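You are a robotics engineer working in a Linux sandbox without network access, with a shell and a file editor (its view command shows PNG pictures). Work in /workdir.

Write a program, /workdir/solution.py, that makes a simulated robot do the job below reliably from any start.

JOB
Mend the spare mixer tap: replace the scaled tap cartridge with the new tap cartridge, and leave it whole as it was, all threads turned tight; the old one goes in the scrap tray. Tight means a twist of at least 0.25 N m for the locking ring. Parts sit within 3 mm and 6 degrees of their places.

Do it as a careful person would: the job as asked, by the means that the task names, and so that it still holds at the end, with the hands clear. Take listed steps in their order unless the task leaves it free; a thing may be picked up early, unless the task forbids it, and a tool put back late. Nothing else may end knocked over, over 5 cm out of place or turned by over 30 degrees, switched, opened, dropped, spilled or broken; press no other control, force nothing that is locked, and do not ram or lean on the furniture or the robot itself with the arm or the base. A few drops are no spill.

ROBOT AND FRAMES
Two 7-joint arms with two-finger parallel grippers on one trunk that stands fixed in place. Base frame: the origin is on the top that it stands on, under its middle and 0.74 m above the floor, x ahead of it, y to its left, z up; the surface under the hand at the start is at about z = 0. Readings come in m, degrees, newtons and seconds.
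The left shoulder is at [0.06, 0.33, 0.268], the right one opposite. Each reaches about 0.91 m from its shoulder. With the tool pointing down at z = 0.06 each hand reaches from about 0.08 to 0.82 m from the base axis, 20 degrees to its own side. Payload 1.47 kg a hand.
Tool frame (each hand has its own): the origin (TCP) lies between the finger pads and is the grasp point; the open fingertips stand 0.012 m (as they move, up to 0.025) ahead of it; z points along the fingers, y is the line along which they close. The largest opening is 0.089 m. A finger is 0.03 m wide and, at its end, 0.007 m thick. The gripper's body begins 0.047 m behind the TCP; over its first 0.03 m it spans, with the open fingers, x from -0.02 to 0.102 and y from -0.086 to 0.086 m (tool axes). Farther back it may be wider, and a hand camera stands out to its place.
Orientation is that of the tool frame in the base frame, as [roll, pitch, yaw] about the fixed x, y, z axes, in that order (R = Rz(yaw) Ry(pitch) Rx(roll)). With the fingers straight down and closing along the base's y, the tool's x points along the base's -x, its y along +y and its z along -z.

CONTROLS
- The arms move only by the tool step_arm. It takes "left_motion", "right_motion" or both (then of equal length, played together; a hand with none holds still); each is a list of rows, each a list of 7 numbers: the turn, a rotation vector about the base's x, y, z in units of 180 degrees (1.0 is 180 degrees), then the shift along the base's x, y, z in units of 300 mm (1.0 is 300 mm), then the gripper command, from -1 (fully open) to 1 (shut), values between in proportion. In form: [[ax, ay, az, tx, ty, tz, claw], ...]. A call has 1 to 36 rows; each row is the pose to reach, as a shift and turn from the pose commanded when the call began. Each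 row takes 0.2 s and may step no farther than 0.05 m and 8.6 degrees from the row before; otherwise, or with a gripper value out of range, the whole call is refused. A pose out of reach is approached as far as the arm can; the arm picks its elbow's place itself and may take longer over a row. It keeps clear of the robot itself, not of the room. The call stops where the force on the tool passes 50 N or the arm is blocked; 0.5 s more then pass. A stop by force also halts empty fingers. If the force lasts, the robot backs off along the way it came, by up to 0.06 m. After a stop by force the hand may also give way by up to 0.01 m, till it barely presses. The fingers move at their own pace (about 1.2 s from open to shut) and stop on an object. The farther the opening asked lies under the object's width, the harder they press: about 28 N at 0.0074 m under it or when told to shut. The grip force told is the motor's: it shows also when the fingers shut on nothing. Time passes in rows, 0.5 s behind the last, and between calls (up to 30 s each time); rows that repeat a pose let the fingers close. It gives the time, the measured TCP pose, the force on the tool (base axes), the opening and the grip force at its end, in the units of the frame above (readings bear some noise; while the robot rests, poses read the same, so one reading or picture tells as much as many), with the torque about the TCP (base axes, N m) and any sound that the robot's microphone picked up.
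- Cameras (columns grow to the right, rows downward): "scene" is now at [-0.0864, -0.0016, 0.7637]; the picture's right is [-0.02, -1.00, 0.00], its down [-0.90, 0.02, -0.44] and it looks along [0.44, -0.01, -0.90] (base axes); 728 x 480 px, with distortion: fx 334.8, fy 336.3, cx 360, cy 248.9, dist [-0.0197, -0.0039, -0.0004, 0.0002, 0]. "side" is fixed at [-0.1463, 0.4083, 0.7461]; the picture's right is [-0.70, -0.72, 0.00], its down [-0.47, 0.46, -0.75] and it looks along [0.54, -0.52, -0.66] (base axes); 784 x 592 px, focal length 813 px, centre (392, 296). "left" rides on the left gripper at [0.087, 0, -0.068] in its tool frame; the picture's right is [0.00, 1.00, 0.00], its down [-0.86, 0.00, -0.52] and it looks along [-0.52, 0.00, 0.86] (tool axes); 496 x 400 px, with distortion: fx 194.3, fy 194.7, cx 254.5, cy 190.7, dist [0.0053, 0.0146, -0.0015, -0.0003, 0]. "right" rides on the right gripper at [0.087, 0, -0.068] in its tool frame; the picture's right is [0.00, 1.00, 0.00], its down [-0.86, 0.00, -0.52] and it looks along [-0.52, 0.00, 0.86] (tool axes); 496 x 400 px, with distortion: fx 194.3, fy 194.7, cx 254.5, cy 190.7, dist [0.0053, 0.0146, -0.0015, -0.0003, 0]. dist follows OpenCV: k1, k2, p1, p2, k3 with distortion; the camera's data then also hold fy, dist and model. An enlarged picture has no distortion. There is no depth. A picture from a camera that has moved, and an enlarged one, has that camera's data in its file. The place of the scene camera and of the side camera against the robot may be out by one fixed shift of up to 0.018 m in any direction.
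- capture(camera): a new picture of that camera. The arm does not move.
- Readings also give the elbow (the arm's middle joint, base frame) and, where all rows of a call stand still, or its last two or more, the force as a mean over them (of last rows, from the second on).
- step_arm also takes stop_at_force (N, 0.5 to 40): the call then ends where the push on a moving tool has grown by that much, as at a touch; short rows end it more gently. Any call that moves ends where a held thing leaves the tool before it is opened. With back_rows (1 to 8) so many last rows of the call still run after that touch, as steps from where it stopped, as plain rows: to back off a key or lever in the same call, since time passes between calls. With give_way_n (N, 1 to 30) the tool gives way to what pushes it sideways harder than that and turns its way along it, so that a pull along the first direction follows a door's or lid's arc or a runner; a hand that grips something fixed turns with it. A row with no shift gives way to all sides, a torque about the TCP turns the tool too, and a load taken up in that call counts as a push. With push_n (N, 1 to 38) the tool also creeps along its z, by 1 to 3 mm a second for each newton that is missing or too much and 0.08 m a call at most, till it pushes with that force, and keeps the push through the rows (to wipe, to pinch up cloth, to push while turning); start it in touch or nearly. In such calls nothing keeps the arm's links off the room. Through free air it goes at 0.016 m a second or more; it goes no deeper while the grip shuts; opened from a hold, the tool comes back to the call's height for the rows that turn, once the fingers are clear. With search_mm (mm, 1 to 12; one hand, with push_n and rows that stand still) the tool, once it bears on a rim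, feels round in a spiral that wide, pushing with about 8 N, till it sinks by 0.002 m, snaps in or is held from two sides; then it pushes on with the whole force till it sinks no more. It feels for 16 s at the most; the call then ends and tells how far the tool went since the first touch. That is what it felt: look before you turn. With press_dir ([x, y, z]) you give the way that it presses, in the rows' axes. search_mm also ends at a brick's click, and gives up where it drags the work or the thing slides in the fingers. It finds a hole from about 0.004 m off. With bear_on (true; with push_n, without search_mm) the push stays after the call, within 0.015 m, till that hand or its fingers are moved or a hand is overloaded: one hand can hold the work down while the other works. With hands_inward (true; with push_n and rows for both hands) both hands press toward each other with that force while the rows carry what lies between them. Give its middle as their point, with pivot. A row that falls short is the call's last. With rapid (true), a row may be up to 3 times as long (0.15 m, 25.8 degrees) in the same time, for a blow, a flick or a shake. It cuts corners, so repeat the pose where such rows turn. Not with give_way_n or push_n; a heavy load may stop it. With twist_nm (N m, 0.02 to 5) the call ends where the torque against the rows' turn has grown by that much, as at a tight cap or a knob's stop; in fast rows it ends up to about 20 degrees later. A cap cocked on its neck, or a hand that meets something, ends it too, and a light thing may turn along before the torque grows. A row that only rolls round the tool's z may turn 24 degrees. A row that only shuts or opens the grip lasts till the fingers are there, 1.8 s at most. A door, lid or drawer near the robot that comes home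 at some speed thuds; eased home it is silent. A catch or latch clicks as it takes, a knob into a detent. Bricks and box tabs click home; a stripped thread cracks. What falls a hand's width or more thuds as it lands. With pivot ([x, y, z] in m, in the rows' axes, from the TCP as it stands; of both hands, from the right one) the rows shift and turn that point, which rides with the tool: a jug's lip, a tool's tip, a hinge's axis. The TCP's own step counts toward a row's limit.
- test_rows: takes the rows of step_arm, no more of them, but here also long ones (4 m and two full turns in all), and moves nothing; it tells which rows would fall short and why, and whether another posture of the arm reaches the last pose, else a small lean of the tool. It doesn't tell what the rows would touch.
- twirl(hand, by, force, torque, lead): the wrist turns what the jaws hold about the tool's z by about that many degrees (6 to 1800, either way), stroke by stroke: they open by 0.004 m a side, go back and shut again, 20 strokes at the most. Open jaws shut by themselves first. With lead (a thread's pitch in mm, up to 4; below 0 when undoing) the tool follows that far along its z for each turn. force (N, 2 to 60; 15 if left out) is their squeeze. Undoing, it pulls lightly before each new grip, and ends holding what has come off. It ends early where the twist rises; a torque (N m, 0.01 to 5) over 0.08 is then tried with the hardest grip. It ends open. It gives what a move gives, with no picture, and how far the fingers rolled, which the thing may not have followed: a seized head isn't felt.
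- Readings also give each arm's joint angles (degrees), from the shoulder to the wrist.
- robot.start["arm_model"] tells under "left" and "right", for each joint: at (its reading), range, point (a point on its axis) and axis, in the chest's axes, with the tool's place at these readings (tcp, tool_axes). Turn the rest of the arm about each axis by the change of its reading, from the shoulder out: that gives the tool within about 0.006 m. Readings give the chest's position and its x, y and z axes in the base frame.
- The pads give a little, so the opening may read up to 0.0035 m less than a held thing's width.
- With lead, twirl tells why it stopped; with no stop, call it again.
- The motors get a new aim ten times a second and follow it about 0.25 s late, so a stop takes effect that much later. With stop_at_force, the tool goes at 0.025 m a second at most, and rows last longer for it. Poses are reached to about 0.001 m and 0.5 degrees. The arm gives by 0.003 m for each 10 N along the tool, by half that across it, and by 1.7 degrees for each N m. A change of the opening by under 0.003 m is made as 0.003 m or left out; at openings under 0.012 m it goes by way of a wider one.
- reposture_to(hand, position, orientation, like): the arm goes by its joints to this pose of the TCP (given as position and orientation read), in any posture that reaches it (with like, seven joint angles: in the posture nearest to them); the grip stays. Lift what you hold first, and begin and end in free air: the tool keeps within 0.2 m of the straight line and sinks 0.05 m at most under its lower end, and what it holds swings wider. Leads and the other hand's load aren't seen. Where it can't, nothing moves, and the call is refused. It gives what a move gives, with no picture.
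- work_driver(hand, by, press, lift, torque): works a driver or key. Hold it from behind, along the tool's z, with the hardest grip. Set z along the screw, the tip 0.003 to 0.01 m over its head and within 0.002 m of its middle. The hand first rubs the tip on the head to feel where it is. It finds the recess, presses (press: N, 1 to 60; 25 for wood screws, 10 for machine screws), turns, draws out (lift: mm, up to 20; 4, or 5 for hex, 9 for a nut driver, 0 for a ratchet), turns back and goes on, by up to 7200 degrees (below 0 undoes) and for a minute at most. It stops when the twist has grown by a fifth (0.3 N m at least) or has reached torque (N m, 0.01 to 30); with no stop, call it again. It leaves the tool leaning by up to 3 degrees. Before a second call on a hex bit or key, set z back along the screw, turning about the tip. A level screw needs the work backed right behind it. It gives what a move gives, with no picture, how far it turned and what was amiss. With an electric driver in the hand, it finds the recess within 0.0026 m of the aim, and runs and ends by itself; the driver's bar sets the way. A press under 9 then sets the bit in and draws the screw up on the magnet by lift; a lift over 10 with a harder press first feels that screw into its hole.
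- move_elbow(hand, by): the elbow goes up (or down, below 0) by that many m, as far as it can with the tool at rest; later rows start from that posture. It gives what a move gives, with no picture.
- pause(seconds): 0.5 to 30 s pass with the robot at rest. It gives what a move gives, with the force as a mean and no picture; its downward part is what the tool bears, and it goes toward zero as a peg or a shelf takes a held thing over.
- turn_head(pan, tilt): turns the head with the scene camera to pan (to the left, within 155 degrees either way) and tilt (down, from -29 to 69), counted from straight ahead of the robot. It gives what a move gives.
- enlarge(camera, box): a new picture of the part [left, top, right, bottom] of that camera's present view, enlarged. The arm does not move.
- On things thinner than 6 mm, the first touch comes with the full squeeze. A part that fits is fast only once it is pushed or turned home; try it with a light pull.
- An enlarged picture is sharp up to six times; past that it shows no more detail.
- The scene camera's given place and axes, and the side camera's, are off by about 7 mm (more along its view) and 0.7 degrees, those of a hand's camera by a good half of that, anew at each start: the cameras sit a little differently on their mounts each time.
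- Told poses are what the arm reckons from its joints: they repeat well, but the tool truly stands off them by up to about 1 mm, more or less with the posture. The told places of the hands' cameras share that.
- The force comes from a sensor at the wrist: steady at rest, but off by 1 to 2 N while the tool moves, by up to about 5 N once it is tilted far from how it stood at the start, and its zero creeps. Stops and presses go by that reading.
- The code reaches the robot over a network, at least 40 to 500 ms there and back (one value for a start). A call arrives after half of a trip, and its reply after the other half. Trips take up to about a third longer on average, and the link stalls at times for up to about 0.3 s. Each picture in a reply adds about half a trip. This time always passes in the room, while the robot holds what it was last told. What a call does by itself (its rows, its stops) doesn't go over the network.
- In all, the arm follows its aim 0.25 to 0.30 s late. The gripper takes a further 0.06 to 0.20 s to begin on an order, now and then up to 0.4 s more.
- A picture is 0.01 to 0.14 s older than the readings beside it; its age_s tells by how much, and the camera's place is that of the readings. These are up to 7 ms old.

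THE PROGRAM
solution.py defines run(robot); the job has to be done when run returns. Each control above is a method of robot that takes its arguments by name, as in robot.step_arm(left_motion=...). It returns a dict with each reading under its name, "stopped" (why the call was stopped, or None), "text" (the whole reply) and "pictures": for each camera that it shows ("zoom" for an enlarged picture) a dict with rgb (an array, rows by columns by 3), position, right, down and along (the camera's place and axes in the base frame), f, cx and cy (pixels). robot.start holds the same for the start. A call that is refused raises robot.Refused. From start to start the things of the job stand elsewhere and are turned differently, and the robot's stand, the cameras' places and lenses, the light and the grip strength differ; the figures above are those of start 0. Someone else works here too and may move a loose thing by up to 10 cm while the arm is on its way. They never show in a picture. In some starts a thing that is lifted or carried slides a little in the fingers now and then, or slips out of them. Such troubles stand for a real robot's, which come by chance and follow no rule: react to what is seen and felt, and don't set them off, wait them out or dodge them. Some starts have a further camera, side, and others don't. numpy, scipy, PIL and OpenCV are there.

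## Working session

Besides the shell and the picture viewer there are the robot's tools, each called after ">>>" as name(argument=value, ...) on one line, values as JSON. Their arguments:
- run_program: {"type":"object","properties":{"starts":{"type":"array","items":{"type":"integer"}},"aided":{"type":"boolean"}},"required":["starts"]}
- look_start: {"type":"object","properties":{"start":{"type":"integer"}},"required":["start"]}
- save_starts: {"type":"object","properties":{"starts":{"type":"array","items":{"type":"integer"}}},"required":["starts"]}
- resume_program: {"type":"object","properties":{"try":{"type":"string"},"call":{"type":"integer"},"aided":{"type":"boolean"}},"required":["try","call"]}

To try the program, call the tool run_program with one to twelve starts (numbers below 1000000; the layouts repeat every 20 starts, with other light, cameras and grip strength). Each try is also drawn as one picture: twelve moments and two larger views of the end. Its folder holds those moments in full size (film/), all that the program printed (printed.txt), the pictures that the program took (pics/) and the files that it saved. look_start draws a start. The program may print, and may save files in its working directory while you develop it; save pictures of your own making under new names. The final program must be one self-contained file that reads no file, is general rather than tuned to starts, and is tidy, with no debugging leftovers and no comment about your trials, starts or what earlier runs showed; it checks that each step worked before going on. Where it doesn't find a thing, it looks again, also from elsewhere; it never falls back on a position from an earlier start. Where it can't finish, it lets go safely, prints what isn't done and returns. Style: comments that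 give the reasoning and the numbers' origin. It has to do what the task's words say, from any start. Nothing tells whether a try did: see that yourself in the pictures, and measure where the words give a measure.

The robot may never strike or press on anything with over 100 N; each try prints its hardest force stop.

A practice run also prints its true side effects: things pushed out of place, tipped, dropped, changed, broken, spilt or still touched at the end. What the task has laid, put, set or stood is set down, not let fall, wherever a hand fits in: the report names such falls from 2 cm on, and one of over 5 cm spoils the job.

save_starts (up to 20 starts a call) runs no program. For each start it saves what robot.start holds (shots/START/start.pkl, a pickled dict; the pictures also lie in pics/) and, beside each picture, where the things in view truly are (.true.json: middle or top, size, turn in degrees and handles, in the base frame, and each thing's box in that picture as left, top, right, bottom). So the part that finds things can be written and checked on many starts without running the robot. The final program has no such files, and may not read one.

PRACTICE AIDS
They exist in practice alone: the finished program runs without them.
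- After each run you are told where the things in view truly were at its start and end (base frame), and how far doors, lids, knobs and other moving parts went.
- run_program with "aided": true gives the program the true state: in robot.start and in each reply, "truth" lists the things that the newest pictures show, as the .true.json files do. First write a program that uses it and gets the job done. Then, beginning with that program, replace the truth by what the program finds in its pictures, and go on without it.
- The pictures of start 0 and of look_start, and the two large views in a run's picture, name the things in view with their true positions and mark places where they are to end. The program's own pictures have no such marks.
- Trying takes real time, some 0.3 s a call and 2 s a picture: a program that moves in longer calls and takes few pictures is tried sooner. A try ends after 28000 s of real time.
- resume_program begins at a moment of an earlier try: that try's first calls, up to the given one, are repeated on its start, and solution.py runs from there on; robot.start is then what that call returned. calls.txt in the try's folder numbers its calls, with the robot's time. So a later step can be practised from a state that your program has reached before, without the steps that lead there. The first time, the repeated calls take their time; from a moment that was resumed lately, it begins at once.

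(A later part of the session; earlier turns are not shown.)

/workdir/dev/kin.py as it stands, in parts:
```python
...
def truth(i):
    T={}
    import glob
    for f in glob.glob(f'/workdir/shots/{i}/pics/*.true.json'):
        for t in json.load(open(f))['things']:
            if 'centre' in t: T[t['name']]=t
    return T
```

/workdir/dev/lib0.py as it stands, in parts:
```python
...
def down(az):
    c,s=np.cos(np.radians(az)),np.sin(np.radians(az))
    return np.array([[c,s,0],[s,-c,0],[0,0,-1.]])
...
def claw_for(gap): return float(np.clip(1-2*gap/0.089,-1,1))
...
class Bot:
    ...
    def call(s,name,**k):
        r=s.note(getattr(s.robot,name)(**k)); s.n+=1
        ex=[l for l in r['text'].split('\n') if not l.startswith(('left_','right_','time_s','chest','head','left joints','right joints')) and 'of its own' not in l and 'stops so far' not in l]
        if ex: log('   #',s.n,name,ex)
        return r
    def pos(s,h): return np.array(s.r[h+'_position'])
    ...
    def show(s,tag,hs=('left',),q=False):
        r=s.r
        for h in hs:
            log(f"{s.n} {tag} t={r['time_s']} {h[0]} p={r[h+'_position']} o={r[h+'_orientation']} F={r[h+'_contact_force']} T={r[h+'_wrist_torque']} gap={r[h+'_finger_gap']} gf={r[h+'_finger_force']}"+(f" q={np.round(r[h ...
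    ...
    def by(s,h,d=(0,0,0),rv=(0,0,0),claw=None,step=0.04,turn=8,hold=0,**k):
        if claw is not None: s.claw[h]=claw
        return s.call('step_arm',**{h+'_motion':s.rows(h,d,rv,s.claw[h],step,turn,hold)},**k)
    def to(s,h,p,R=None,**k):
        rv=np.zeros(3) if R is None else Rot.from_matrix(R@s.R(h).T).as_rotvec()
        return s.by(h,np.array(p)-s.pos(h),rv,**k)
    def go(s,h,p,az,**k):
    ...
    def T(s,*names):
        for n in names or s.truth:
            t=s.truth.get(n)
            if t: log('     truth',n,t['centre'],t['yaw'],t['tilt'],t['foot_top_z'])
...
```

```bash
cd /workdir; cat dev/kin.py; cat dev/ov.py; cat dev/mont.py; cat shots/2/pics/000_scene.true.json; tail -n 60 solution.py
```

```text
import numpy as np, pickle, json
from scipy.spatial.transform import Rotation as Rot
from scipy.optimize import least_squares
def down(az):
    c,s=np.cos(np.radians(az)),np.sin(np.radians(az))
    return np.array([[c,s,0],[s,-c,0],[0,0,-1.]])
def lean(az,t):
    return Rot.from_rotvec(np.radians(t)*np.array([-np.sin(np.radians(az)),np.cos(np.radians(az)),0])).as_matrix()@down(az)
def rot(a,t):
    K=np.array([[0,-a[2],a[1]],[a[2],0,-a[0]],[-a[1],a[0],0]]); return np.eye(3)+np.sin(t)*K+(1-np.cos(t))*K@K
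class Arm:
    def __init__(s,st,h):
        m=st['arm_model'][h]; o=np.array(st['chest position'])
        s.at=np.array(m['at']); s.lim=np.array(m['range']); s.pt=np.array(m['point'])+o; s.ax=np.array(m['axis']); s.ax/=np.linalg.norm(s.ax,axis=1)[:,None]
        s.tcp=np.array(m['tcp'])+o; s.R=np.array(m['tool_axes']).T
    def fk(s,q):
        R=np.eye(3); t=np.zeros(3); pts=[]; axs=[]
        for p,a,d in zip(s.pt,s.ax,np.radians(q-s.at)):
            pts.append(R@p+t); axs.append(R@a)
            Q=rot(a,d); t=t+R@(p-Q@p); R=R@Q
        return R@s.tcp+t,R@s.R,np.array(pts),np.array(axs)
    def ik(s,p,R,q0,w=1e-4):
        def f(q):
            a,B,_,_=s.fk(q); return np.r_[(a-p)*10,Rot.from_matrix(B@R.T).as_rotvec()*3,w*(q-q0)]
        r=least_squares(f,np.clip(q0,s.lim[:,0]+1,s.lim[:,1]-1),bounds=(s.lim[:,0],s.lim[:,1]),max_nfev=60)
        return r.x,np.linalg.norm(r.fun[:6])
def truth(i):
    T={}
    import glob
    for f in glob.glob(f'/workdir/shots/{i}/pics/*.true.json'):
        for t in json.load(open(f))['things']:
            if 'centre' in t: T[t['name']]=t
    return T
import cv2,json,numpy as np
def load(f):
    c=json.load(open(f[:-4]+'.json')); c={k:(np.array(v) if isinstance(v,list) else v) for k,v in c.items()}
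    c['bgr']=cv2.imread(f); c['rgb']=c['bgr'][:,:,::-1].copy(); return c
def proj(c,P):
    d=np.atleast_2d(P)-c['position']; z=d@c['along']
    return np.stack([c['cx']+c['f']*(d@c['right'])/z,c['cy']+c.get('fy',c['f'])*(d@c['down'])/z],-1)
def line(im,c,P,col,k=1):
    q=np.int32(proj(c,np.array(P))*16*k); cv2.polylines(im,[q],False,col,1,cv2.LINE_AA,4)
import cv2,numpy as np,sys,glob
def mont(fs,out,cols=3,w=500,h=None):
    ims=[cv2.imread(f) if isinstance(f,str) else f for f in fs]
    h=h or int(max(i.shape[0]*w/i.shape[1] for i in ims))
    cells=[]
    for f,i in zip(fs,ims):
        k=min(w/i.shape[1],h/i.shape[0]); i=cv2.resize(i,None,fx=k,fy=k,interpolation=cv2.INTER_AREA if k<1 else cv2.INTER_CUBIC)
        o=np.zeros((h,w,3),np.uint8); o[:i.shape[0],:i.shape[1]]=i[:h,:w]
        if isinstance(f,str): cv2.putText(o,'/'.join(f.split('/')[-3::2])[:-4],(3,14),0,0.45,(0,255,255),1)
        cells.append(o)
    while len(cells)%cols: cells.append(np.zeros_like(cells[0]))
    cv2.imwrite(out,np.vstack([np.hstack(cells[i:i+cols]) for i in range(0,len(cells),cols)]))
if __name__=='__main__':
    mont(sys.argv[3:],'/workdir/pics/a.png',int(sys.argv[1]),int(sys.argv[2]))
{"time_s": 0.0, "things": [{"name": "spare mixer tap", "centre": [0.26, 0.052, 0.074], "size": [0.18, 0.12, 0.148], "yaw": -109.0, "tilt": 0, "foot_top_z": [0.0, 0.148], "box": [278, 233, 374, 303]}, {"name": "new tap cartridge", "centre": [0.424, 0.22, 0.042], "size": [0.035, 0.035, 0.076], "yaw": -89.0, "tilt": 0, "foot_top_z": [0.004, 0.08], "box": [246, 187, 265, 213]}, {"name": "dome cover", "centre": [0.269, 0.08, 0.148], "size": [0.055, 0.055, 0.028], "yaw": -109.0, "tilt": 0, "foot_top_z": [0.134, 0.162], "box": [292, 226, 323, 248]}, {"name": "tap handle", "centre": [0.259, 0.048, 0.182], "size":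 [0.111, 0.044, 0.031], "yaw": -109.0, "tilt": 0, "foot_top_z": [0.166, 0.197], "box": [291, 208, 354, 237]}, {"name": "scrap tray", "top": [0.334, -0.206, 0.004], "size": [0.194, 0.194], "yaw": -100.0}, {"name": "leaflet", "centre": [0.61, 0.047, 0.133], "size": [0.42, 0.193, 0.265], "yaw": -86.0, "tilt": 0, "foot_top_z": [0.0, 0.265], "box": [223, 34, 417, 182]}, {"name": "scrap tray", "centre": [0.334, -0.206, 0.006], "size": [0.2, 0.2, 0.012], "yaw": -100.0, "tilt": 0, "foot_top_z": [0.0, 0.012], "box": [394, 191, 487, 277]}, {"name": "parts tray", "centre": [0.368, 0.274, 0.006], "size": [0.2, 0.2, 0.012], "yaw": -89.0, "tilt": 0, "foot_top_z": [0.0, 0.012], "box": [183, 189, 277, 271]}]}        for i in range(1,n+1): r=s.to(h,p0+(np.array(p)-p0)*i/n,down(a0+(a1-a0)*i/n),**k)
        return r
    def T(s,*names):
        for n in names or s.truth:
            t=s.truth.get(n)
            if t: log('     truth',n,t['centre'],t['yaw'],t['tilt'],t['foot_top_z'])
    def zoom(s,cam,p,size):
        c=s.cams[cam]
        if cam in('left','right'):
            R=s.R(cam); o=s.pos(cam)+R@np.array([0.087,0,-0.068]); ri=R@np.array([0,1,0]); dn=R@np.array([-0.855,0,-0.5185]); al=R@np.array([-0.5185,0,0.855])
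        else: o,ri,dn,al=c['position'],c['right'],c['down'],c['along']
        H,W=c['rgb'].shape[:2]
        d=np.array(p)-o; u=c['cx']+c['f']*d@ri/(d@al); v=c['cy']+c['f']*d@dn/(d@al); h=c['f']*size/2/(d@al)
        return s.call('enlarge',camera=cam,box=[int(max(0,u-h)),int(max(0,v-h)),int(min(W,u+h)),int(min(H,v+h))])
    def F(s,h): return np.array(s.r[h+'_contact_force'])
    def axis(s,n): return np.array(s.truth[n]['centre'])
def hold_pose(ax,az,tilt=46,side=20):
    u=np.array([np.cos(np.radians(az)),np.sin(np.radians(az)),0]); sp=u*np.cos(0.21)+np.array([0,0,np.sin(0.21)])
    R=Rot.from_rotvec(-sp*np.radians(side)).as_matrix()@lean(az,tilt)
    g=np.array([ax[0],ax[1],0.087])+u*0.066
    return g-R[:,2]*0.008,R
def hold(b,ax,az):
    RR=('right',); p,R=hold_pose(ax,az); pre=p-R[:,2]*0.07
    b.go('right',[pre[0],pre[1],0.36],az+40); b.show('turned',RR,True)
    b.to('right',[pre[0],pre[1],0.30],R); b.show('tilted',RR,True)
    b.to('right',pre,R,step=0.025,claw=claw_for(0.055)); b.show('low',RR,True)
    b.to('right',p,R,step=0.005,stop_at_force=6); b.show('at',RR,True)
    b.by('right',claw=1); b.show('grip',RR,True); b.T('spare mixer tap')
    for want in (8,16,24,24,24):
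        e=b.F('right')-[0,0,want]
        b.by('right',e*[0.00012,0.00012,0.00022],hold=2); b.show('press',RR)
    b.T('spare mixer tap')
def pull(b,name):
    z0=b.pos('left')[2]
    for i in range(14):
        r=b.by('left',[0,0,0.0015],hold=2); log('  pull',r['left_position'],r['left_contact_force'],r['right_contact_force'],b.truth['spare mixer tap']['tilt'])
        if r['left_position'][2]-z0>0.002 and abs(r['left_contact_force'][2])<3: break
    b.T('spare mixer tap',name)
def put(b,xy,z,az,gap,name):
    p=b.pos('left'); b.to('left',[p[0],p[1],0.25],step=0.01)
    b.go('left',[*xy,0.25],az); b.to('left',[*xy,z+0.012],down(az),step=0.03)
    b.by('left',[0,0,-0.02],stop_at_force=3,step=0.002); b.show('down',q=True)
    b.by('left',claw=claw_for(gap+0.015)); b.by('left',[0,0,0.06],step=0.02); b.T(name)
def run(robot):
    b=Bot(robot); b.call('capture',camera='scene'); b.call('capture',camera='left')
    ax=np.array([0.2686,0.0807]); A=lambda z:np.array([*ax,z])
    Z=lambda: b.call('enlarge',camera='left',box=[154,130,354,400])
    b.by('left',[0,0,-0.003]); b.by('left',claw=claw_for(0.05)); b.by('left',[0,0,0.07]); Z(); b.T('new tap cartridge')
    c=np.array([0.330,0.2152]); b.go('left',[c[0],c[1],0.24],-90,claw=claw_for(0.07)); b.to('left',[c[0],c[1],0.0285],down(-90),step=0.02); b.by('left',claw=1); b.show('ring grip')
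    b.by('left',[0,0,0.2]); b.go('left',A(0.23),70); b.to('left',A(0.22),down(70)); Z(); b.T('locking ring')
    b.to('left',A(0.185),down(70),step=0.005,stop_at_force=3); b.show('on');b.by('left',[0,0,-0.025],step=0.002,stop_at_force=3); b.show('on'); b.T('locking ring'); Z()
    if b.pos('left')[2]>0.172: return
    b.by('left',[0,0,-0.0015],hold=2); b.show('press')
    for i in range(9):
        r=b.by('left',[0,0,-0.001],rv=[0,0,-np.radians(240)],turn=8,twist_nm=0.15); b.show('turned',q=True); b.T('locking ring')
        if r['stopped']: break
        z=b.pos('left')[2]; b.by('left',claw=claw_for(0.06)); b.go('left',A(z),70); b.by('left',claw=1); b.show('grip')
    for i in range(12):
        b.by('left',rv=[0,0,-np.radians(2)],hold=3); b.show('tight'); b.T('locking ring','spare mixer tap')
        if b.r['left_wrist_torque'][2]>0.5: break
```

View /workdir/start0/pics/000_side.png

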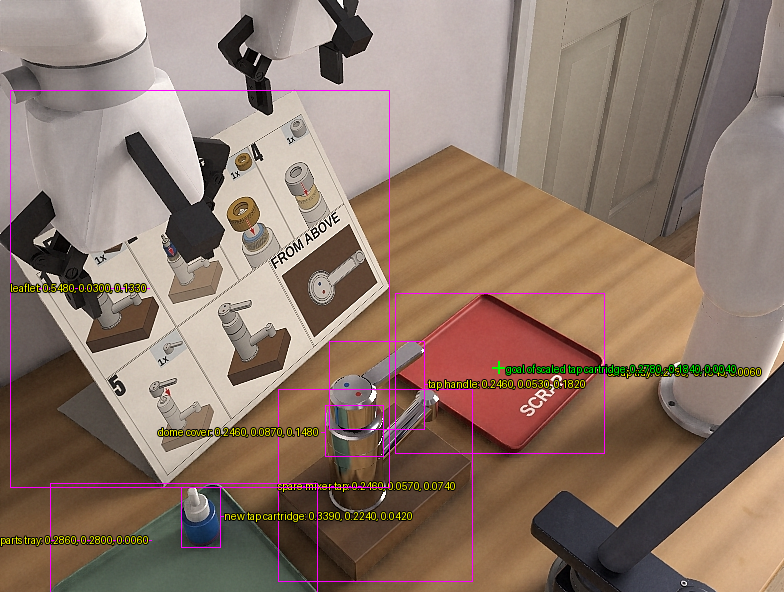

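View /workdir/runs/014_start2/film.png

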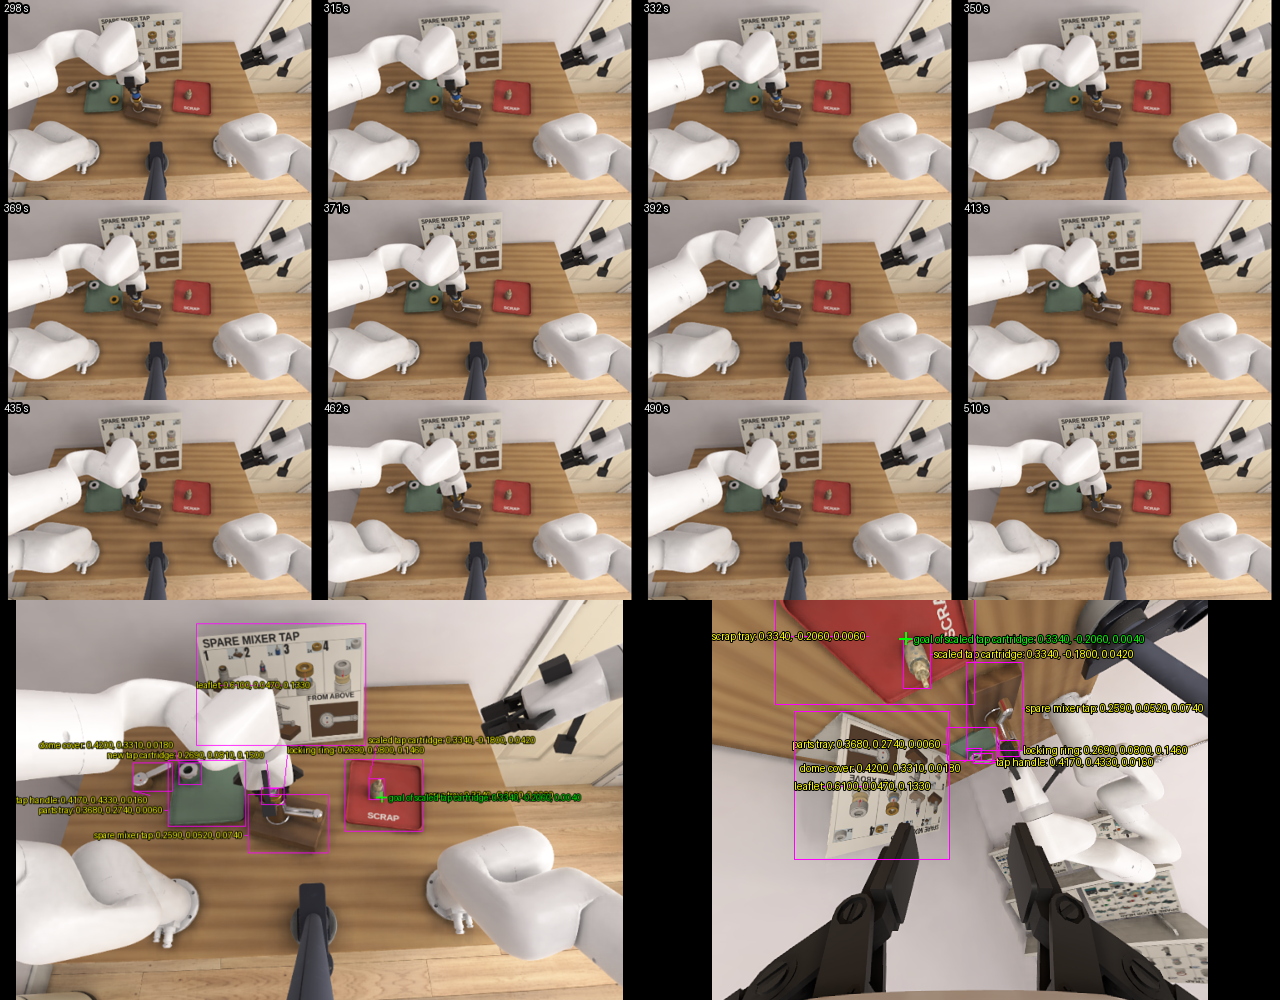

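```bash
cd /workdir; tail -n 40 runs/014_start2/log.txt; tail -n 12 runs/014_start2/calls.txt; cat runs/008_start2/log.txt | head -80
```

```text
   # 16 step_arm ["stopped in row 11 (left hand): the force on the tool changed by as much as was asked; the commanded pose now lies on the row's line, as far along as the tool got"]
16 on t=398.9 l p=[0.2695, 0.0801, 0.1669] o=[-179.9, 0.0, 70.1] F=[0.8, 0.1, -0.7] T=[-0.15, 0.09, -0.04] gap=0.0476 gf=27.1
     truth locking ring [0.269, 0.08, 0.152] -93.0 0 [0.143, 0.161]
18 press t=400.6 l p=[0.2696, 0.0801, 0.1669] o=[-179.9, 0.0, 70.1] F=[-1.5, 2.1, 3.0] T=[-0.17, -0.11, -0.06] gap=0.0476 gf=27.2
19 turned t=407.8 l p=[0.2696, 0.0807, 0.1657] o=[180.0, 0.1, -169.8] F=[3.0, 4.9, 3.5] T=[-0.18, -0.01, 0.03] gap=0.0476 gf=27.3 q=[54, -24, -4, 151, -2, 53, -118]
     truth locking ring [0.269, 0.08, 0.151] 26.0 0 [0.142, 0.16]
23 grip t=419.1 l p=[0.2693, 0.0803, 0.1656] o=[-180.0, 0.1, 69.7] F=[3.5, -1.6, 0.2] T=[-0.15, 0.07, 0.0] gap=0.048 gf=27.7
24 turned t=425.9 l p=[0.2699, 0.0806, 0.1648] o=[179.9, -0.1, -170.4] F=[4.2, -0.4, 0.0] T=[0.15, 0.07, 0.03] gap=0.048 gf=26.5 q=[54, -24, -4, 151, -2, 53, -119]
     truth locking ring [0.269, 0.08, 0.15] 146.0 0 [0.141, 0.159]
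28 grip t=437.2 l p=[0.2691, 0.0805, 0.1647] o=[-180.0, 0.1, 69.8] F=[3.5, 1.1, 0.3] T=[-0.2, 0.05, -0.05] gap=0.0472 gf=27.8
29 turned t=444.0 l p=[0.2699, 0.0806, 0.1638] o=[180.0, -0.2, -169.9] F=[3.4, 0.4, 0.3] T=[-0.12, 0.0, 0.02] gap=0.0472 gf=27.1 q=[53, -24, -4, 151, -2, 53, -119]
     truth locking ring [0.269, 0.08, 0.149] -93.0 0 [0.14, 0.158]
33 grip t=455.4 l p=[0.2694, 0.0811, 0.1639] o=[179.8, 0.2, 69.9] F=[3.1, 1.6, 2.1] T=[-0.13, 0.09, -0.03] gap=0.0476 gf=27.1
34 turned t=462.1 l p=[0.269, 0.0805, 0.163] o=[-180.0, 0.0, -169.8] F=[3.2, -1.2, 1.1] T=[-0.12, 0.06, 0.01] gap=0.0476 gf=27.1 q=[53, -24, -3, 151, -2, 52, -119]
     truth locking ring [0.269, 0.08, 0.148] 27.0 0 [0.139, 0.157]
38 grip t=473.7 l p=[0.2691, 0.0802, 0.1635] o=[179.9, -0.4, 69.8] F=[4.6, -0.1, 0.4] T=[-0.09, 0.43, -0.04] gap=0.048 gf=27.2
39 turned t=480.5 l p=[0.2697, 0.0806, 0.1626] o=[-180.0, 0.0, -170.4] F=[2.4, 3.5, 2.3] T=[-0.28, 0.09, 0.02] gap=0.048 gf=27.5 q=[53, -23, -3, 151, -2, 52, -119]
     truth locking ring [0.269, 0.08, 0.147] 147.0 0 [0.138, 0.156]
43 grip t=492.0 l p=[0.2692, 0.0805, 0.1635] o=[179.8, 0.0, 70.0] F=[5.4, 0.4, 0.4] T=[-0.08, 0.11, -0.02] gap=0.0472 gf=27.5
   # 44 step_arm ['stopped in row 30 (left hand): the torque grew by the amount asked; the commanded pose is now the measured one']
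44 turned t=499.4 l p=[0.2695, 0.0807, 0.1628] o=[179.9, -0.2, -164.3] F=[4.4, -1.2, 0.4] T=[-0.12, -0.06, -0.15] gap=0.0472 gf=27.6 q=[52, -23, -2, 151, -1, 52, -114]
     truth locking ring [0.269, 0.08, 0.146] -87.0 0 [0.137, 0.155]
45 tight t=501.0 l p=[0.2694, 0.0807, 0.1626] o=[179.9, -0.2, -165.7] F=[1.8, 0.0, 0.9] T=[0.39, 0.3, 0.0] gap=0.0472 gf=27.2
     truth locking ring [0.269, 0.08, 0.146] -88.0 0 [0.137, 0.155]
     truth spare mixer tap [0.26, 0.052, 0.074] -109.0 0 [0.0, 0.148]
46 tight t=502.6 l p=[0.2694, 0.0807, 0.1624] o=[179.9, -0.2, -167.6] F=[0.2, 1.8, 2.6] T=[0.27, 0.19, 0.23] gap=0.0472 gf=27.4
     truth locking ring [0.269, 0.08, 0.146] -90.0 0 [0.137, 0.155]
     truth spare mixer tap [0.26, 0.052, 0.074] -109.0 0 [0.0, 0.148]
47 tight t=504.2 l p=[0.2694, 0.0807, 0.1624] o=[179.9, -0.2, -169.3] F=[0.1, 2.0, 0.4] T=[-0.7, -0.11, 0.28] gap=0.0472 gf=27.3
     truth locking ring [0.269, 0.08, 0.146] -91.0 0 [0.137, 0.155]
     truth spare mixer tap [0.26, 0.052, 0.074] -109.0 0 [0.0, 0.148]
48 tight t=505.8 l p=[0.2695, 0.0807, 0.1624] o=[179.9, -0.3, -171.2] F=[0.4, -0.2, 0.5] T=[0.26, 0.17, 0.27] gap=0.0472 gf=27.0
     truth locking ring [0.269, 0.08, 0.146] -93.0 0 [0.137, 0.155]
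     truth spare mixer tap [0.26, 0.052, 0.074] -109.0 0 [0.0, 0.148]
49 tight t=508.2 l p=[0.2695, 0.0807, 0.1624] o=[179.9, -0.3, -173.2] F=[0.4, 0.2, 0.5] T=[-0.08, 0.16, 0.26] gap=0.0472 gf=26.9
     truth locking ring [0.269, 0.08, 0.146] -94.0 0 [0.137, 0.155]
     truth spare mixer tap [0.26, 0.052, 0.074] -109.0 0 [0.0, 0.148]
50 tight t=509.9 l p=[0.2695, 0.0807, 0.1624] o=[179.9, -0.3, -174.8] F=[0.8, -0.6, -0.4] T=[-0.27, -0.03, 0.63] gap=0.0472 gf=27.7
     truth locking ring [0.269, 0.08, 0.146] -96.0 0 [0.137, 0.155]
     truth spare mixer tap [0.259, 0.052, 0.074] -109.0 0 [0.0, 0.148]
229 480.5 s step_arm
230 481.9 s step_arm
231 485.9 s step_arm
232 489.9 s step_arm
233 492.0 s step_arm
234 499.4 s step_arm
235 501.0 s step_arm
236 502.6 s step_arm
237 504.2 s step_arm
238 505.8 s step_arm
239 508.2 s step_arm
240 509.9 s step_arm
3 turned t=12.0 r p=[0.2421, -0.0402, 0.3602] o=[-180.0, -0.2, -68.9] F=[-0.1, -0.1, -0.2] T=[0.01, -0.02, 0.0] gap=0.0888 gf=0.0 q=[4, -36, 38, 119, 21, 91, 105]
4 tilted t=14.5 r p=[0.2429, -0.0404, 0.3001] o=[153.4, 42.0, -131.9] F=[0.2, 1.2, 0.6] T=[-0.19, 0.01, 0.01] gap=0.0888 gf=0.0 q=[8, -63, 24, 161, 70, 68, 123]
5 low t=17.2 r p=[0.2424, -0.041, 0.1384] o=[153.3, 42.0, -131.9] F=[0.3, 0.9, 0.2] T=[-0.11, 0.02, 0.04] gap=0.0548 gf=0.0 q=[37, -32, 15, 172, 100, 32, 86]
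6 at t=21.0 r p=[0.2461, 0.0119, 0.0922] o=[153.3, 42.0, -131.9] F=[0.0, 1.4, 0.6] T=[-0.2, -0.01, -0.01] gap=0.0548 gf=0.0 q=[34, -9, 23, 160, 124, 28, 62]
7 grip t=22.6 r p=[0.2478, 0.0113, 0.0917] o=[153.4, 41.9, -132.2] F=[2.4, 0.3, 0.5] T=[-0.23, 0.02, -0.07] gap=0.0228 gf=28.3 q=[34, -9, 23, 160, 125, 28, 62]
     truth spare mixer tap [0.26, 0.052, 0.074] -109.0 0 [0.0, 0.148]
8 press t=24.0 r p=[0.2478, 0.0113, 0.0917] o=[153.4, 42.0, -132.3] F=[2.2, -0.8, 2.7] T=[-0.24, -0.12, -0.25] gap=0.0228 gf=27.5
9 press t=25.4 r p=[0.2477, 0.0113, 0.0916] o=[153.3, 42.3, -132.4] F=[-1.3, -5.2, 12.4] T=[-0.22, 0.17, -0.2] gap=0.0228 gf=27.9
10 press t=26.9 r p=[0.2477, 0.0113, 0.0915] o=[153.3, 42.5, -132.5] F=[-2.9, -4.7, 16.3] T=[-0.14, 0.04, -0.38] gap=0.0228 gf=27.6
11 press t=28.2 r p=[0.2477, 0.0113, 0.0913] o=[153.1, 42.7, -132.7] F=[-3.8, -4.7, 20.3] T=[-0.3, 0.03, -0.3] gap=0.0228 gf=28.0
12 press t=29.6 r p=[0.2477, 0.0113, 0.0912] o=[152.9, 42.7, -132.9] F=[-3.1, -3.7, 18.6] T=[-0.06, -0.12, -0.36] gap=0.0228 gf=27.6
     truth spare mixer tap [0.26, 0.052, 0.074] -109.0 0 [0.0, 0.148]
15 grip t=37.9 l p=[0.2689, 0.079, 0.1918] o=[-179.8, 0.3, -109.2] F=[-0.5, 1.1, 2.7] T=[0.0, 0.06, 0.0] gap=0.0436 gf=27.6
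  pull [0.2689, 0.079, 0.1918] [0.8, -0.7, -2.8] [-3.3, -3.9, 18.7] 0
  pull [0.2689, 0.079, 0.1918] [1.0, -0.9, -6.1] [-3.8, -4.2, 18.8] 0
  pull [0.2689, 0.079, 0.1918] [2.2, -2.8, -10.9] [-4.0, -4.6, 20.2] 0
  pull [0.2689, 0.079, 0.1918] [3.1, -3.7, -13.1] [-4.3, -4.4, 19.4] 0
   # 20 step_arm ['heard: pop']
  pull [0.2691, 0.0791, 0.1991] [-0.1, -0.2, -1.5] [-2.7, -2.8, 17.2] 0
     truth spare mixer tap [0.26, 0.052, 0.074] -109.0 0 [0.0, 0.148]
     truth tap handle [0.259, 0.048, 0.189] -109.0 0 [0.173, 0.204]
   # 24 step_arm ["stopped in row 10 (left hand): the force on the tool changed by as much as was asked; the commanded pose now lies on the row's line, as far along as the tool got"]
24 down t=55.6 l p=[0.4003, 0.4606, 0.0259] o=[179.9, 0.1, -59.9] F=[-0.6, -0.2, 0.5] T=[0.04, 0.02, 0.01] gap=0.0436 gf=27.7 q=[25, 8, -44, 151, 13, 25, -90]
     truth tap handle [0.417, 0.433, 0.016] -59.0 0 [0.0, 0.031]
30 grip t=69.2 l p=[0.2695, 0.0804, 0.1599] o=[-179.9, 0.2, 0.9] F=[0.4, 3.2, 1.1] T=[0.21, 0.0, 0.0] gap=0.0548 gf=27.0 q=[24, -25, 25, 151, 13, 53, 40]
  pull [0.2695, 0.0804, 0.1599] [2.5, 1.4, -3.7] [-0.7, 1.8, 1.0] 0
  pull [0.2695, 0.0804, 0.1599] [3.6, 0.3, -6.4] [-0.6, 1.8, 0.9] 0
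   # 33 step_arm ['heard: pop']
  pull [0.2697, 0.0796, 0.1646] [0.3, 0.9, -0.2] [-0.5, 1.2, 1.3] 0
     truth spare mixer tap [0.26, 0.052, 0.074] -109.0 0 [0.0, 0.148]
     truth dome cover [0.269, 0.079, 0.153] -109.0 0 [0.139, 0.167]
   # 37 step_arm ["stopped in row 8 (left hand): the force on the tool changed by as much as was asked; the commanded pose now lies on the row's line, as far along as the tool got"]
37 down t=84.5 l p=[0.4199, 0.331, 0.0296] o=[-179.9, 0.2, -0.2] F=[0.0, 0.0, 0.6] T=[-0.01, 0.06, 0.01] gap=0.0548 gf=26.9 q=[10, 4, -9, 152, 1, 25, -1]
     truth dome cover [0.42, 0.331, 0.018] -110.0 0 [0.004, 0.032]
42 ring t=94.0 l p=[0.2697, 0.0806, 0.1611] o=[-180.0, 0.0, 1.0] F=[0.0, 0.0, 0.0] T=[0.01, 0.0, 0.0] gap=0.07 gf=0.1 q=[24, -26, 26, 151, 14, 53, 40]
   # 43 twirl ['fingers rolled: -360.0', 'strokes: 4']
43 tw t=132.3 l p=[0.269, 0.0807, 0.162] o=[-179.6, 0.2, 1.0] F=[0.0, 0.2, -0.2] T=[-0.04, 0.0, 0.0] gap=0.0712 gf=0.0 q=[24, -26, 26, 151, 13, 54, 40]
43 tw t=132.3 r p=[0.2473, 0.0114, 0.0899] o=[152.9, 42.7, -133.0] F=[-0.9, 1.2, 0.7] T=[-0.18, -0.06, -0.2] gap=0.0228 gf=28.3 q=[34, -9, 23, 160, 127, 29, 59]
     truth spare mixer tap [0.26, 0.052, 0.074] -109.0 0 [0.0, 0.148]
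```

```bash
cd /workdir; cat dev/lib0.py > solution.py; cat >> solution.py <<'E'

def run(robot):
    b=Bot(robot); b.call('capture',camera='scene'); b.call('capture',camera='left')
    ax=np.array([0.2693,0.0805]); A=lambda z:np.array([*ax,z])
    Z=lambda: b.call('enlarge',camera='left',box=[154,130,354,400])
    for i in range(14):
        b.by('left',rv=[0,0,-np.radians(3)],hold=3); b.show('tight'); b.T('locking ring','spare mixer tap')
        for k in range(2):
            b.call('pause',seconds=0.6); b.show('   pause')
        if b.truth['spare mixer tap']['yaw']<-113: break
    b.by('left',claw=claw_for(0.06)); b.show('open'); b.call('pause',seconds=0.6); b.show('   pause'); b.T('locking ring','spare mixer tap')
E
```

```text
(no output)
```

>>> resume_program(try="014_start2", call=234, aided=true)

```text
start 2: the program ran to its end; ended at 565 s after 46 calls; force stops 0; side effects: none; picture: runs/015_start2/film.png
truly, at the start (base frame, m): spare mixer tap middle [0.26, 0.052, 0.074], turned -109.0 degrees; new tap cartridge middle [0.424, 0.22, 0.042], turned -89.0 degrees; dome cover middle [0.269, 0.08, 0.148], turned -109.0 degrees; tap handle middle [0.259, 0.048, 0.182], turned -109.0 degrees; scrap tray top [0.334, -0.206, 0.004], turned -100.0 degrees; leaflet middle [0.61, 0.047, 0.133], turned -86.0 degrees; scrap tray middle [0.334, -0.206, 0.006], turned -100.0 degrees; parts tray middle [0.368, 0.274, 0.006], turned -89.0 degrees
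truly, at the end (base frame, m): spare mixer tap middle [0.259, 0.052, 0.074], turned -109.0 degrees; new tap cartridge middle [0.269, 0.081, 0.15], turned -69.0 degrees; locking ring middle [0.269, 0.08, 0.146], turned -101.0 degrees; dome cover middle [0.42, 0.331, 0.018], turned -110.0 degrees; tap handle middle [0.417, 0.433, 0.016], turned -59.0 degrees; scaled tap cartridge middle [0.334, -0.18, 0.042], turned -169.0 degrees; scrap tray top [0.334, -0.206, 0.004], turned -100.0 degrees; parts tray middle [0.368, 0.274, 0.006], turned -89.0 degrees; scrap tray middle [0.334, -0.206, 0.006], turned -100.0 degrees; leaflet middle [0.61, 0.047, 0.133], turned -86.0 degrees
```

```bash
cd /workdir; grep -v "spare mixer" runs/015_start2/log.txt | cut -c1-170
```

```text
   # 1 capture ['taken']
   # 2 capture ['taken']
3 tight t=501.8 l p=[0.2694, 0.0807, 0.1622] o=[179.8, -0.2, -166.6] F=[2.3, -1.2, 0.5] T=[0.28, 0.28, -0.01] gap=0.0472 gf=27.3
     truth locking ring [0.269, 0.08, 0.146] -89.0 0 [0.137, 0.155]
4    pause t=503.1 l p=[0.2694, 0.0807, 0.1621] o=[179.8, -0.3, -166.8] F=[0.2, 1.2, 2.0] T=[0.37, 0.24, 0.04] gap=0.0472 gf=27.5
5    pause t=504.5 l p=[0.2694, 0.0807, 0.1621] o=[179.9, -0.3, -166.8] F=[0.0, 1.3, 1.8] T=[0.35, 0.2, 0.02] gap=0.0472 gf=27.0
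6 tight t=506.1 l p=[0.2694, 0.0807, 0.1621] o=[179.9, -0.2, -169.6] F=[1.2, -0.6, 0.6] T=[-0.47, 0.04, 0.04] gap=0.0472 gf=27.1
     truth locking ring [0.269, 0.08, 0.146] -91.0 0 [0.137, 0.155]
7    pause t=507.5 l p=[0.2694, 0.0807, 0.1621] o=[179.9, -0.3, -169.8] F=[1.1, 0.6, 0.4] T=[-0.69, -0.03, -0.03] gap=0.0472 gf=27.6
8    pause t=508.8 l p=[0.2694, 0.0807, 0.1622] o=[179.8, -0.3, -169.9] F=[-0.1, 1.9, 0.5] T=[-0.41, -0.13, 0.27] gap=0.0472 gf=27.4
9 tight t=510.4 l p=[0.2695, 0.0807, 0.1622] o=[179.9, -0.3, -172.2] F=[0.6, -0.3, 0.6] T=[0.05, 0.09, 0.47] gap=0.0472 gf=27.0
     truth locking ring [0.269, 0.08, 0.146] -94.0 0 [0.137, 0.155]
10    pause t=511.8 l p=[0.2695, 0.0807, 0.1622] o=[179.9, -0.3, -172.5] F=[0.1, 0.6, 0.3] T=[0.23, 0.12, 0.29] gap=0.0472 gf=27.3
11    pause t=513.1 l p=[0.2695, 0.0807, 0.1622] o=[179.9, -0.3, -172.6] F=[0.3, 0.7, 0.5] T=[-0.21, 0.04, 0.08] gap=0.0472 gf=27.3
12 tight t=514.7 l p=[0.2695, 0.0807, 0.1622] o=[179.9, -0.3, -174.7] F=[0.5, 0.6, 0.6] T=[-0.28, 0.08, 0.49] gap=0.0472 gf=27.1
     truth locking ring [0.269, 0.08, 0.146] -96.0 0 [0.137, 0.155]
13    pause t=516.1 l p=[0.2696, 0.0807, 0.1622] o=[179.9, -0.4, -174.9] F=[0.2, 1.0, 0.8] T=[-0.06, -0.01, 0.54] gap=0.0472 gf=27.2
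14    pause t=517.4 l p=[0.2696, 0.0807, 0.1622] o=[179.9, -0.4, -175.1] F=[0.8, 0.8, 0.6] T=[-0.19, 0.03, 0.53] gap=0.0472 gf=27.8
15 tight t=519.1 l p=[0.2697, 0.0807, 0.1622] o=[179.9, -0.4, -177.5] F=[1.0, 0.5, 0.5] T=[-0.35, 0.08, 0.69] gap=0.0472 gf=27.1
     truth locking ring [0.269, 0.08, 0.146] -98.0 0 [0.137, 0.155]
16    pause t=520.4 l p=[0.2697, 0.0807, 0.1622] o=[179.9, -0.4, -177.7] F=[1.2, 0.6, 0.4] T=[-0.18, 0.12, 0.63] gap=0.0472 gf=27.2
17    pause t=521.8 l p=[0.2697, 0.0806, 0.1622] o=[179.9, -0.4, -177.9] F=[1.1, 1.2, 0.5] T=[-0.44, 0.25, 0.24] gap=0.0472 gf=27.8
18 tight t=523.4 l p=[0.27, 0.0806, 0.1622] o=[179.9, -0.4, 179.2] F=[0.3, -0.2, 0.5] T=[-0.26, 0.08, 0.6] gap=0.0476 gf=28.1
     truth locking ring [0.269, 0.08, 0.146] -99.0 0 [0.137, 0.155]
19    pause t=524.7 l p=[0.27, 0.0806, 0.1622] o=[179.9, -0.5, 179.0] F=[0.1, -0.6, 0.4] T=[0.0, 0.01, 0.58] gap=0.0476 gf=27.9
20    pause t=526.1 l p=[0.27, 0.0806, 0.1622] o=[179.9, -0.5, 178.9] F=[0.0, 0.1, 0.4] T=[-0.18, 0.13, 0.3] gap=0.0476 gf=28.2
21 tight t=528.5 l p=[0.2701, 0.0806, 0.1623] o=[179.9, -0.4, 176.0] F=[3.6, 0.2, 0.7] T=[-0.22, 0.06, 0.4] gap=0.0476 gf=27.4
     truth locking ring [0.269, 0.08, 0.146] -99.0 0 [0.137, 0.155]
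22    pause t=529.9 l p=[0.2701, 0.0806, 0.1623] o=[179.9, -0.4, 175.9] F=[3.2, 0.4, 0.6] T=[-0.23, -0.04, 0.44] gap=0.0476 gf=28.0
23    pause t=531.3 l p=[0.2701, 0.0806, 0.1623] o=[179.9, -0.4, 175.8] F=[3.8, -0.1, 0.4] T=[-0.18, 0.02, 0.34] gap=0.0476 gf=27.8
24 tight t=532.9 l p=[0.269, 0.0807, 0.1624] o=[-179.9, -0.3, 172.8] F=[0.4, 1.0, 0.4] T=[-0.16, 0.05, 0.48] gap=0.048 gf=27.4
     truth locking ring [0.269, 0.08, 0.146] -100.0 0 [0.137, 0.155]
25    pause t=534.3 l p=[0.269, 0.0807, 0.1624] o=[-179.9, -0.4, 172.6] F=[0.3, 1.9, 0.5] T=[-0.3, 0.11, 0.36] gap=0.048 gf=27.8
26    pause t=535.6 l p=[0.269, 0.0807, 0.1624] o=[-179.9, -0.4, 172.5] F=[0.4, 1.1, 0.5] T=[-0.14, -0.03, 0.31] gap=0.048 gf=28.0
27 tight t=537.2 l p=[0.2691, 0.0807, 0.1625] o=[-180.0, -0.4, 169.9] F=[0.6, 0.7, 0.5] T=[-0.12, 0.12, 0.31] gap=0.048 gf=28.0
     truth locking ring [0.269, 0.08, 0.146] -100.0 0 [0.137, 0.155]
28    pause t=538.5 l p=[0.2691, 0.0807, 0.1625] o=[-180.0, -0.4, 169.7] F=[0.5, 0.2, 0.5] T=[0.08, 0.06, 0.25] gap=0.048 gf=27.4
29    pause t=539.9 l p=[0.2691, 0.0807, 0.1625] o=[-180.0, -0.4, 169.7] F=[0.1, 1.0, 0.5] T=[-0.14, 0.13, 0.23] gap=0.048 gf=28.0
30 tight t=541.5 l p=[0.2692, 0.0806, 0.1627] o=[180.0, -0.4, 166.5] F=[0.6, 0.3, 0.5] T=[-0.11, 0.03, 0.3] gap=0.048 gf=28.3
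     truth locking ring [0.269, 0.08, 0.146] -100.0 0 [0.137, 0.155]
31    pause t=542.9 l p=[0.2692, 0.0806, 0.1627] o=[180.0, -0.4, 166.5] F=[0.9, 0.2, 0.6] T=[-0.1, 0.05, 0.31] gap=0.048 gf=27.6
32    pause t=544.2 l p=[0.2691, 0.0807, 0.1627] o=[-180.0, -0.4, 166.3] F=[0.9, 0.7, 0.5] T=[-0.3, 0.17, 0.07] gap=0.048 gf=27.8
33 tight t=545.8 l p=[0.2691, 0.0807, 0.1628] o=[-180.0, -0.4, 163.4] F=[0.5, 0.7, 0.3] T=[-0.18, 0.1, 0.06] gap=0.0476 gf=28.0
     truth locking ring [0.269, 0.08, 0.146] -100.0 0 [0.137, 0.155]
34    pause t=547.2 l p=[0.2691, 0.0807, 0.1628] o=[-180.0, -0.5, 163.3] F=[0.2, 0.7, 0.4] T=[-0.08, 0.04, 0.18] gap=0.0476 gf=27.6
35    pause t=548.5 l p=[0.2691, 0.0807, 0.1629] o=[-180.0, -0.5, 163.2] F=[0.5, 1.1, 0.3] T=[-0.17, 0.16, -0.12] gap=0.0476 gf=27.9
36 tight t=550.1 l p=[0.2689, 0.0808, 0.163] o=[-180.0, -0.5, 160.5] F=[0.4, 0.9, 0.4] T=[-0.19, 0.18, 0.04] gap=0.0472 gf=26.9
     truth locking ring [0.269, 0.08, 0.146] -100.0 0 [0.137, 0.155]
37    pause t=551.4 l p=[0.2689, 0.0808, 0.163] o=[180.0, -0.5, 160.4] F=[0.2, 0.9, 0.4] T=[-0.24, 0.16, -0.06] gap=0.0472 gf=27.6
38    pause t=552.8 l p=[0.2689, 0.0808, 0.1631] o=[180.0, -0.5, 160.4] F=[0.3, 0.2, 0.6] T=[0.22, -0.04, 0.3] gap=0.0472 gf=27.2
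39 tight t=554.4 l p=[0.2694, 0.0805, 0.1632] o=[179.9, -0.2, 158.1] F=[2.4, -0.6, 0.4] T=[-0.13, -0.05, 0.65] gap=0.0472 gf=27.3
     truth locking ring [0.269, 0.08, 0.146] -100.0 0 [0.137, 0.155]
40    pause t=555.8 l p=[0.2693, 0.0806, 0.1632] o=[180.0, -0.4, 157.8] F=[3.0, 0.0, 0.4] T=[-0.46, 0.36, 0.18] gap=0.0472 gf=27.7
41    pause t=557.3 l p=[0.2693, 0.0806, 0.1632] o=[180.0, -0.3, 157.5] F=[2.8, 0.1, 0.3] T=[-0.25, 0.09, 0.33] gap=0.0472 gf=27.5
42 tight t=559.7 l p=[0.2697, 0.0804, 0.1632] o=[-179.9, -0.3, 154.8] F=[0.0, 0.2, 0.3] T=[-0.08, -0.04, 0.51] gap=0.0476 gf=27.5
     truth locking ring [0.269, 0.08, 0.146] -100.0 0 [0.137, 0.155]
43    pause t=561.0 l p=[0.2697, 0.0804, 0.1632] o=[-179.9, -0.3, 154.6] F=[-0.1, 0.1, 0.5] T=[0.08, -0.14, 0.44] gap=0.0476 gf=28.3
44    pause t=562.4 l p=[0.2697, 0.0804, 0.1631] o=[-179.9, -0.3, 154.5] F=[0.3, 0.7, 0.5] T=[-0.26, 0.12, 0.31] gap=0.0476 gf=27.9
45 open t=563.8 l p=[0.2697, 0.0804, 0.1631] o=[-179.9, -0.3, 154.0] F=[0.5, 1.3, 0.4] T=[-0.2, 0.09, -0.02] gap=0.06 gf=0.1
46    pause t=565.2 l p=[0.2697, 0.0804, 0.1631] o=[-179.9, -0.3, 154.0] F=[0.6, 1.2, 0.4] T=[-0.18, 0.1, -0.02] gap=0.06 gf=0.1
     truth locking ring [0.269, 0.08, 0.146] -101.0 0 [0.137, 0.155]
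```

```bash
cd /workdir; tail -n 2 runs/015_start2/calls.txt; cat dev/lib0.py > solution.py; cat >> solution.py <<'E'

def press(b,name,zgoal,fmax=30):
    F0=b.F('left'); 
    for i in range(24):
        F=b.F('left')-F0
        d=np.array([F[0]*0.0001,F[1]*0.0001,-0.0015])
        b.cmd=b.cmd+d
        r=b.by('left',d,hold=2); b.show('push'); b.T(name)
        if (b.F('left')-F0)[2]>fmax or b.pos('left')[2]<zgoal-0.002: break
def run(robot):
    b=Bot(robot); b.call('capture',camera='scene'); b.call('capture',camera='left')
    ax=np.array([0.2690,0.0805]); A=lambda z:np.array([*ax,z]); b.cmd=np.zeros(3)
    Z=lambda: b.call('enlarge',camera='left',box=[154,130,354,400])
    b.by('left',[0,0,0.07],claw=claw_for(0.075))
    c=np.array([0.4199,0.331]); b.go('left',[c[0],c[1],0.24],0); b.to('left',[c[0],c[1],0.09],down(0),step=0.03); Z(); b.to('left',[c[0],c[1],0.030],down(0),step=0.02); b.by('left',claw=1); b.show('dome grip')
    b.by('left',[0,0,0.21]); b.go('left',A(0.24),0); b.to('left',A(0.225),down(0)); Z(); b.T('dome cover')
    b.to('left',A(0.19),down(0),step=0.005,stop_at_force=3); b.show('on');b.by('left',[0,0,-0.032],step=0.002,stop_at_force=3); b.show('on'); b.T('dome cover'); Z()
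    if b.pos('left')[2]>0.17: return
    press(b,'dome cover',0.160,26); Z()
    b.by('left',claw=claw_for(0.075)); b.T('dome cover'); b.by('left',[0,0,0.07]); Z(); b.T('dome cover')
    c=np.array([0.4003,0.4606]); b.go('left',[c[0],c[1],0.24],-60); b.to('left',[c[0],c[1],0.09],down(-60),step=0.03,claw=claw_for(0.065)); Z(); b.to('left',[c[0],c[1],0.026],down(-60),step=0.02); b.by('left',claw=1); b.show('handle grip')
    b.by('left',[0,0,0.21]); b.go('left',A(0.25),-109); b.to('left',A(0.235),down(-109)); Z(); b.T('tap handle')
    b.by('left',[0,0,-0.045],step=0.002,stop_at_force=3); b.show('on'); b.T('tap handle'); Z()
    if b.pos('left')[2]>0.212: return
    press(b,'tap handle',0.192,26); Z()
    b.by('left',claw=claw_for(0.075)); b.T('tap handle'); b.by('left',[0,0,0.07]); Z(); b.T('tap handle')
E
```

```text
279 563.8 s step_arm
280 565.2 s pause
```

>>> resume_program(try="015_start2", call=280, aided=true)

```text
start 2: the program ran to its end; ended at 591 s after 16 calls; force stops 0; side effects: tap dome is still touched; picture: runs/016_start2/film.png
truly, at the start (base frame, m): spare mixer tap middle [0.26, 0.052, 0.074], turned -109.0 degrees; new tap cartridge middle [0.424, 0.22, 0.042], turned -89.0 degrees; dome cover middle [0.269, 0.08, 0.148], turned -109.0 degrees; tap handle middle [0.259, 0.048, 0.182], turned -109.0 degrees; scrap tray top [0.334, -0.206, 0.004], turned -100.0 degrees; leaflet middle [0.61, 0.047, 0.133], turned -86.0 degrees; scrap tray middle [0.334, -0.206, 0.006], turned -100.0 degrees; parts tray middle [0.368, 0.274, 0.006], turned -89.0 degrees
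truly, at the end (base frame, m): spare mixer tap middle [0.259, 0.052, 0.074], turned -109.0 degrees; new tap cartridge middle [0.269, 0.081, 0.15], turned -69.0 degrees; locking ring middle [0.269, 0.08, 0.146], turned -101.0 degrees; dome cover middle [0.27, 0.08, 0.166], turned -109.0 degrees; tap handle middle [0.417, 0.433, 0.016], turned -59.0 degrees; scaled tap cartridge middle [0.334, -0.18, 0.042], turned -169.0 degrees; scrap tray top [0.334, -0.206, 0.004], turned -100.0 degrees; parts tray middle [0.368, 0.274, 0.006], turned -89.0 degrees; scrap tray middle [0.334, -0.206, 0.006], turned -100.0 degrees; leaflet middle [0.61, 0.047, 0.133], turned -86.0 degrees
```

```bash
cd /workdir; cut -c1-170 runs/016_start2/log.txt; ls runs/016_start2/pics; python3 dev/mont.py 3 500 $(ls runs/016_start2/pics/*zoom.png | tail -n 3)
```

```text
   # 1 capture ['taken']
   # 2 capture ['taken']
9 dome grip t=579.7 l p=[0.4198, 0.3312, 0.0306] o=[179.9, -0.3, -0.2] F=[0.1, 1.6, 0.5] T=[-0.25, 0.06, -0.03] gap=0.0548 gf=26.9
     truth dome cover [0.27, 0.081, 0.213] -109.0 0 [0.198, 0.227]
14 on t=587.9 l p=[0.269, 0.0803, 0.1901] o=[180.0, 0.1, 0.5] F=[0.5, 1.1, 0.4] T=[-0.17, 0.09, -0.03] gap=0.0548 gf=27.4
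   # 15 step_arm ["stopped in row 8 (left hand): the force on the tool changed by as much as was asked; the commanded pose now lies on the row's line, as far along as the
15 on t=590.3 l p=[0.2691, 0.0808, 0.1785] o=[180.0, 0.1, 0.5] F=[0.5, 1.3, 0.3] T=[-0.21, 0.09, -0.04] gap=0.0548 gf=27.3
     truth dome cover [0.27, 0.08, 0.166] -109.0 0 [0.152, 0.18]
337_scene.json
337_scene.png
338_left.json
338_left.png
343_zoom.json
343_zoom.png
349_zoom.json
349_zoom.png
352_zoom.json
352_zoom.png
```

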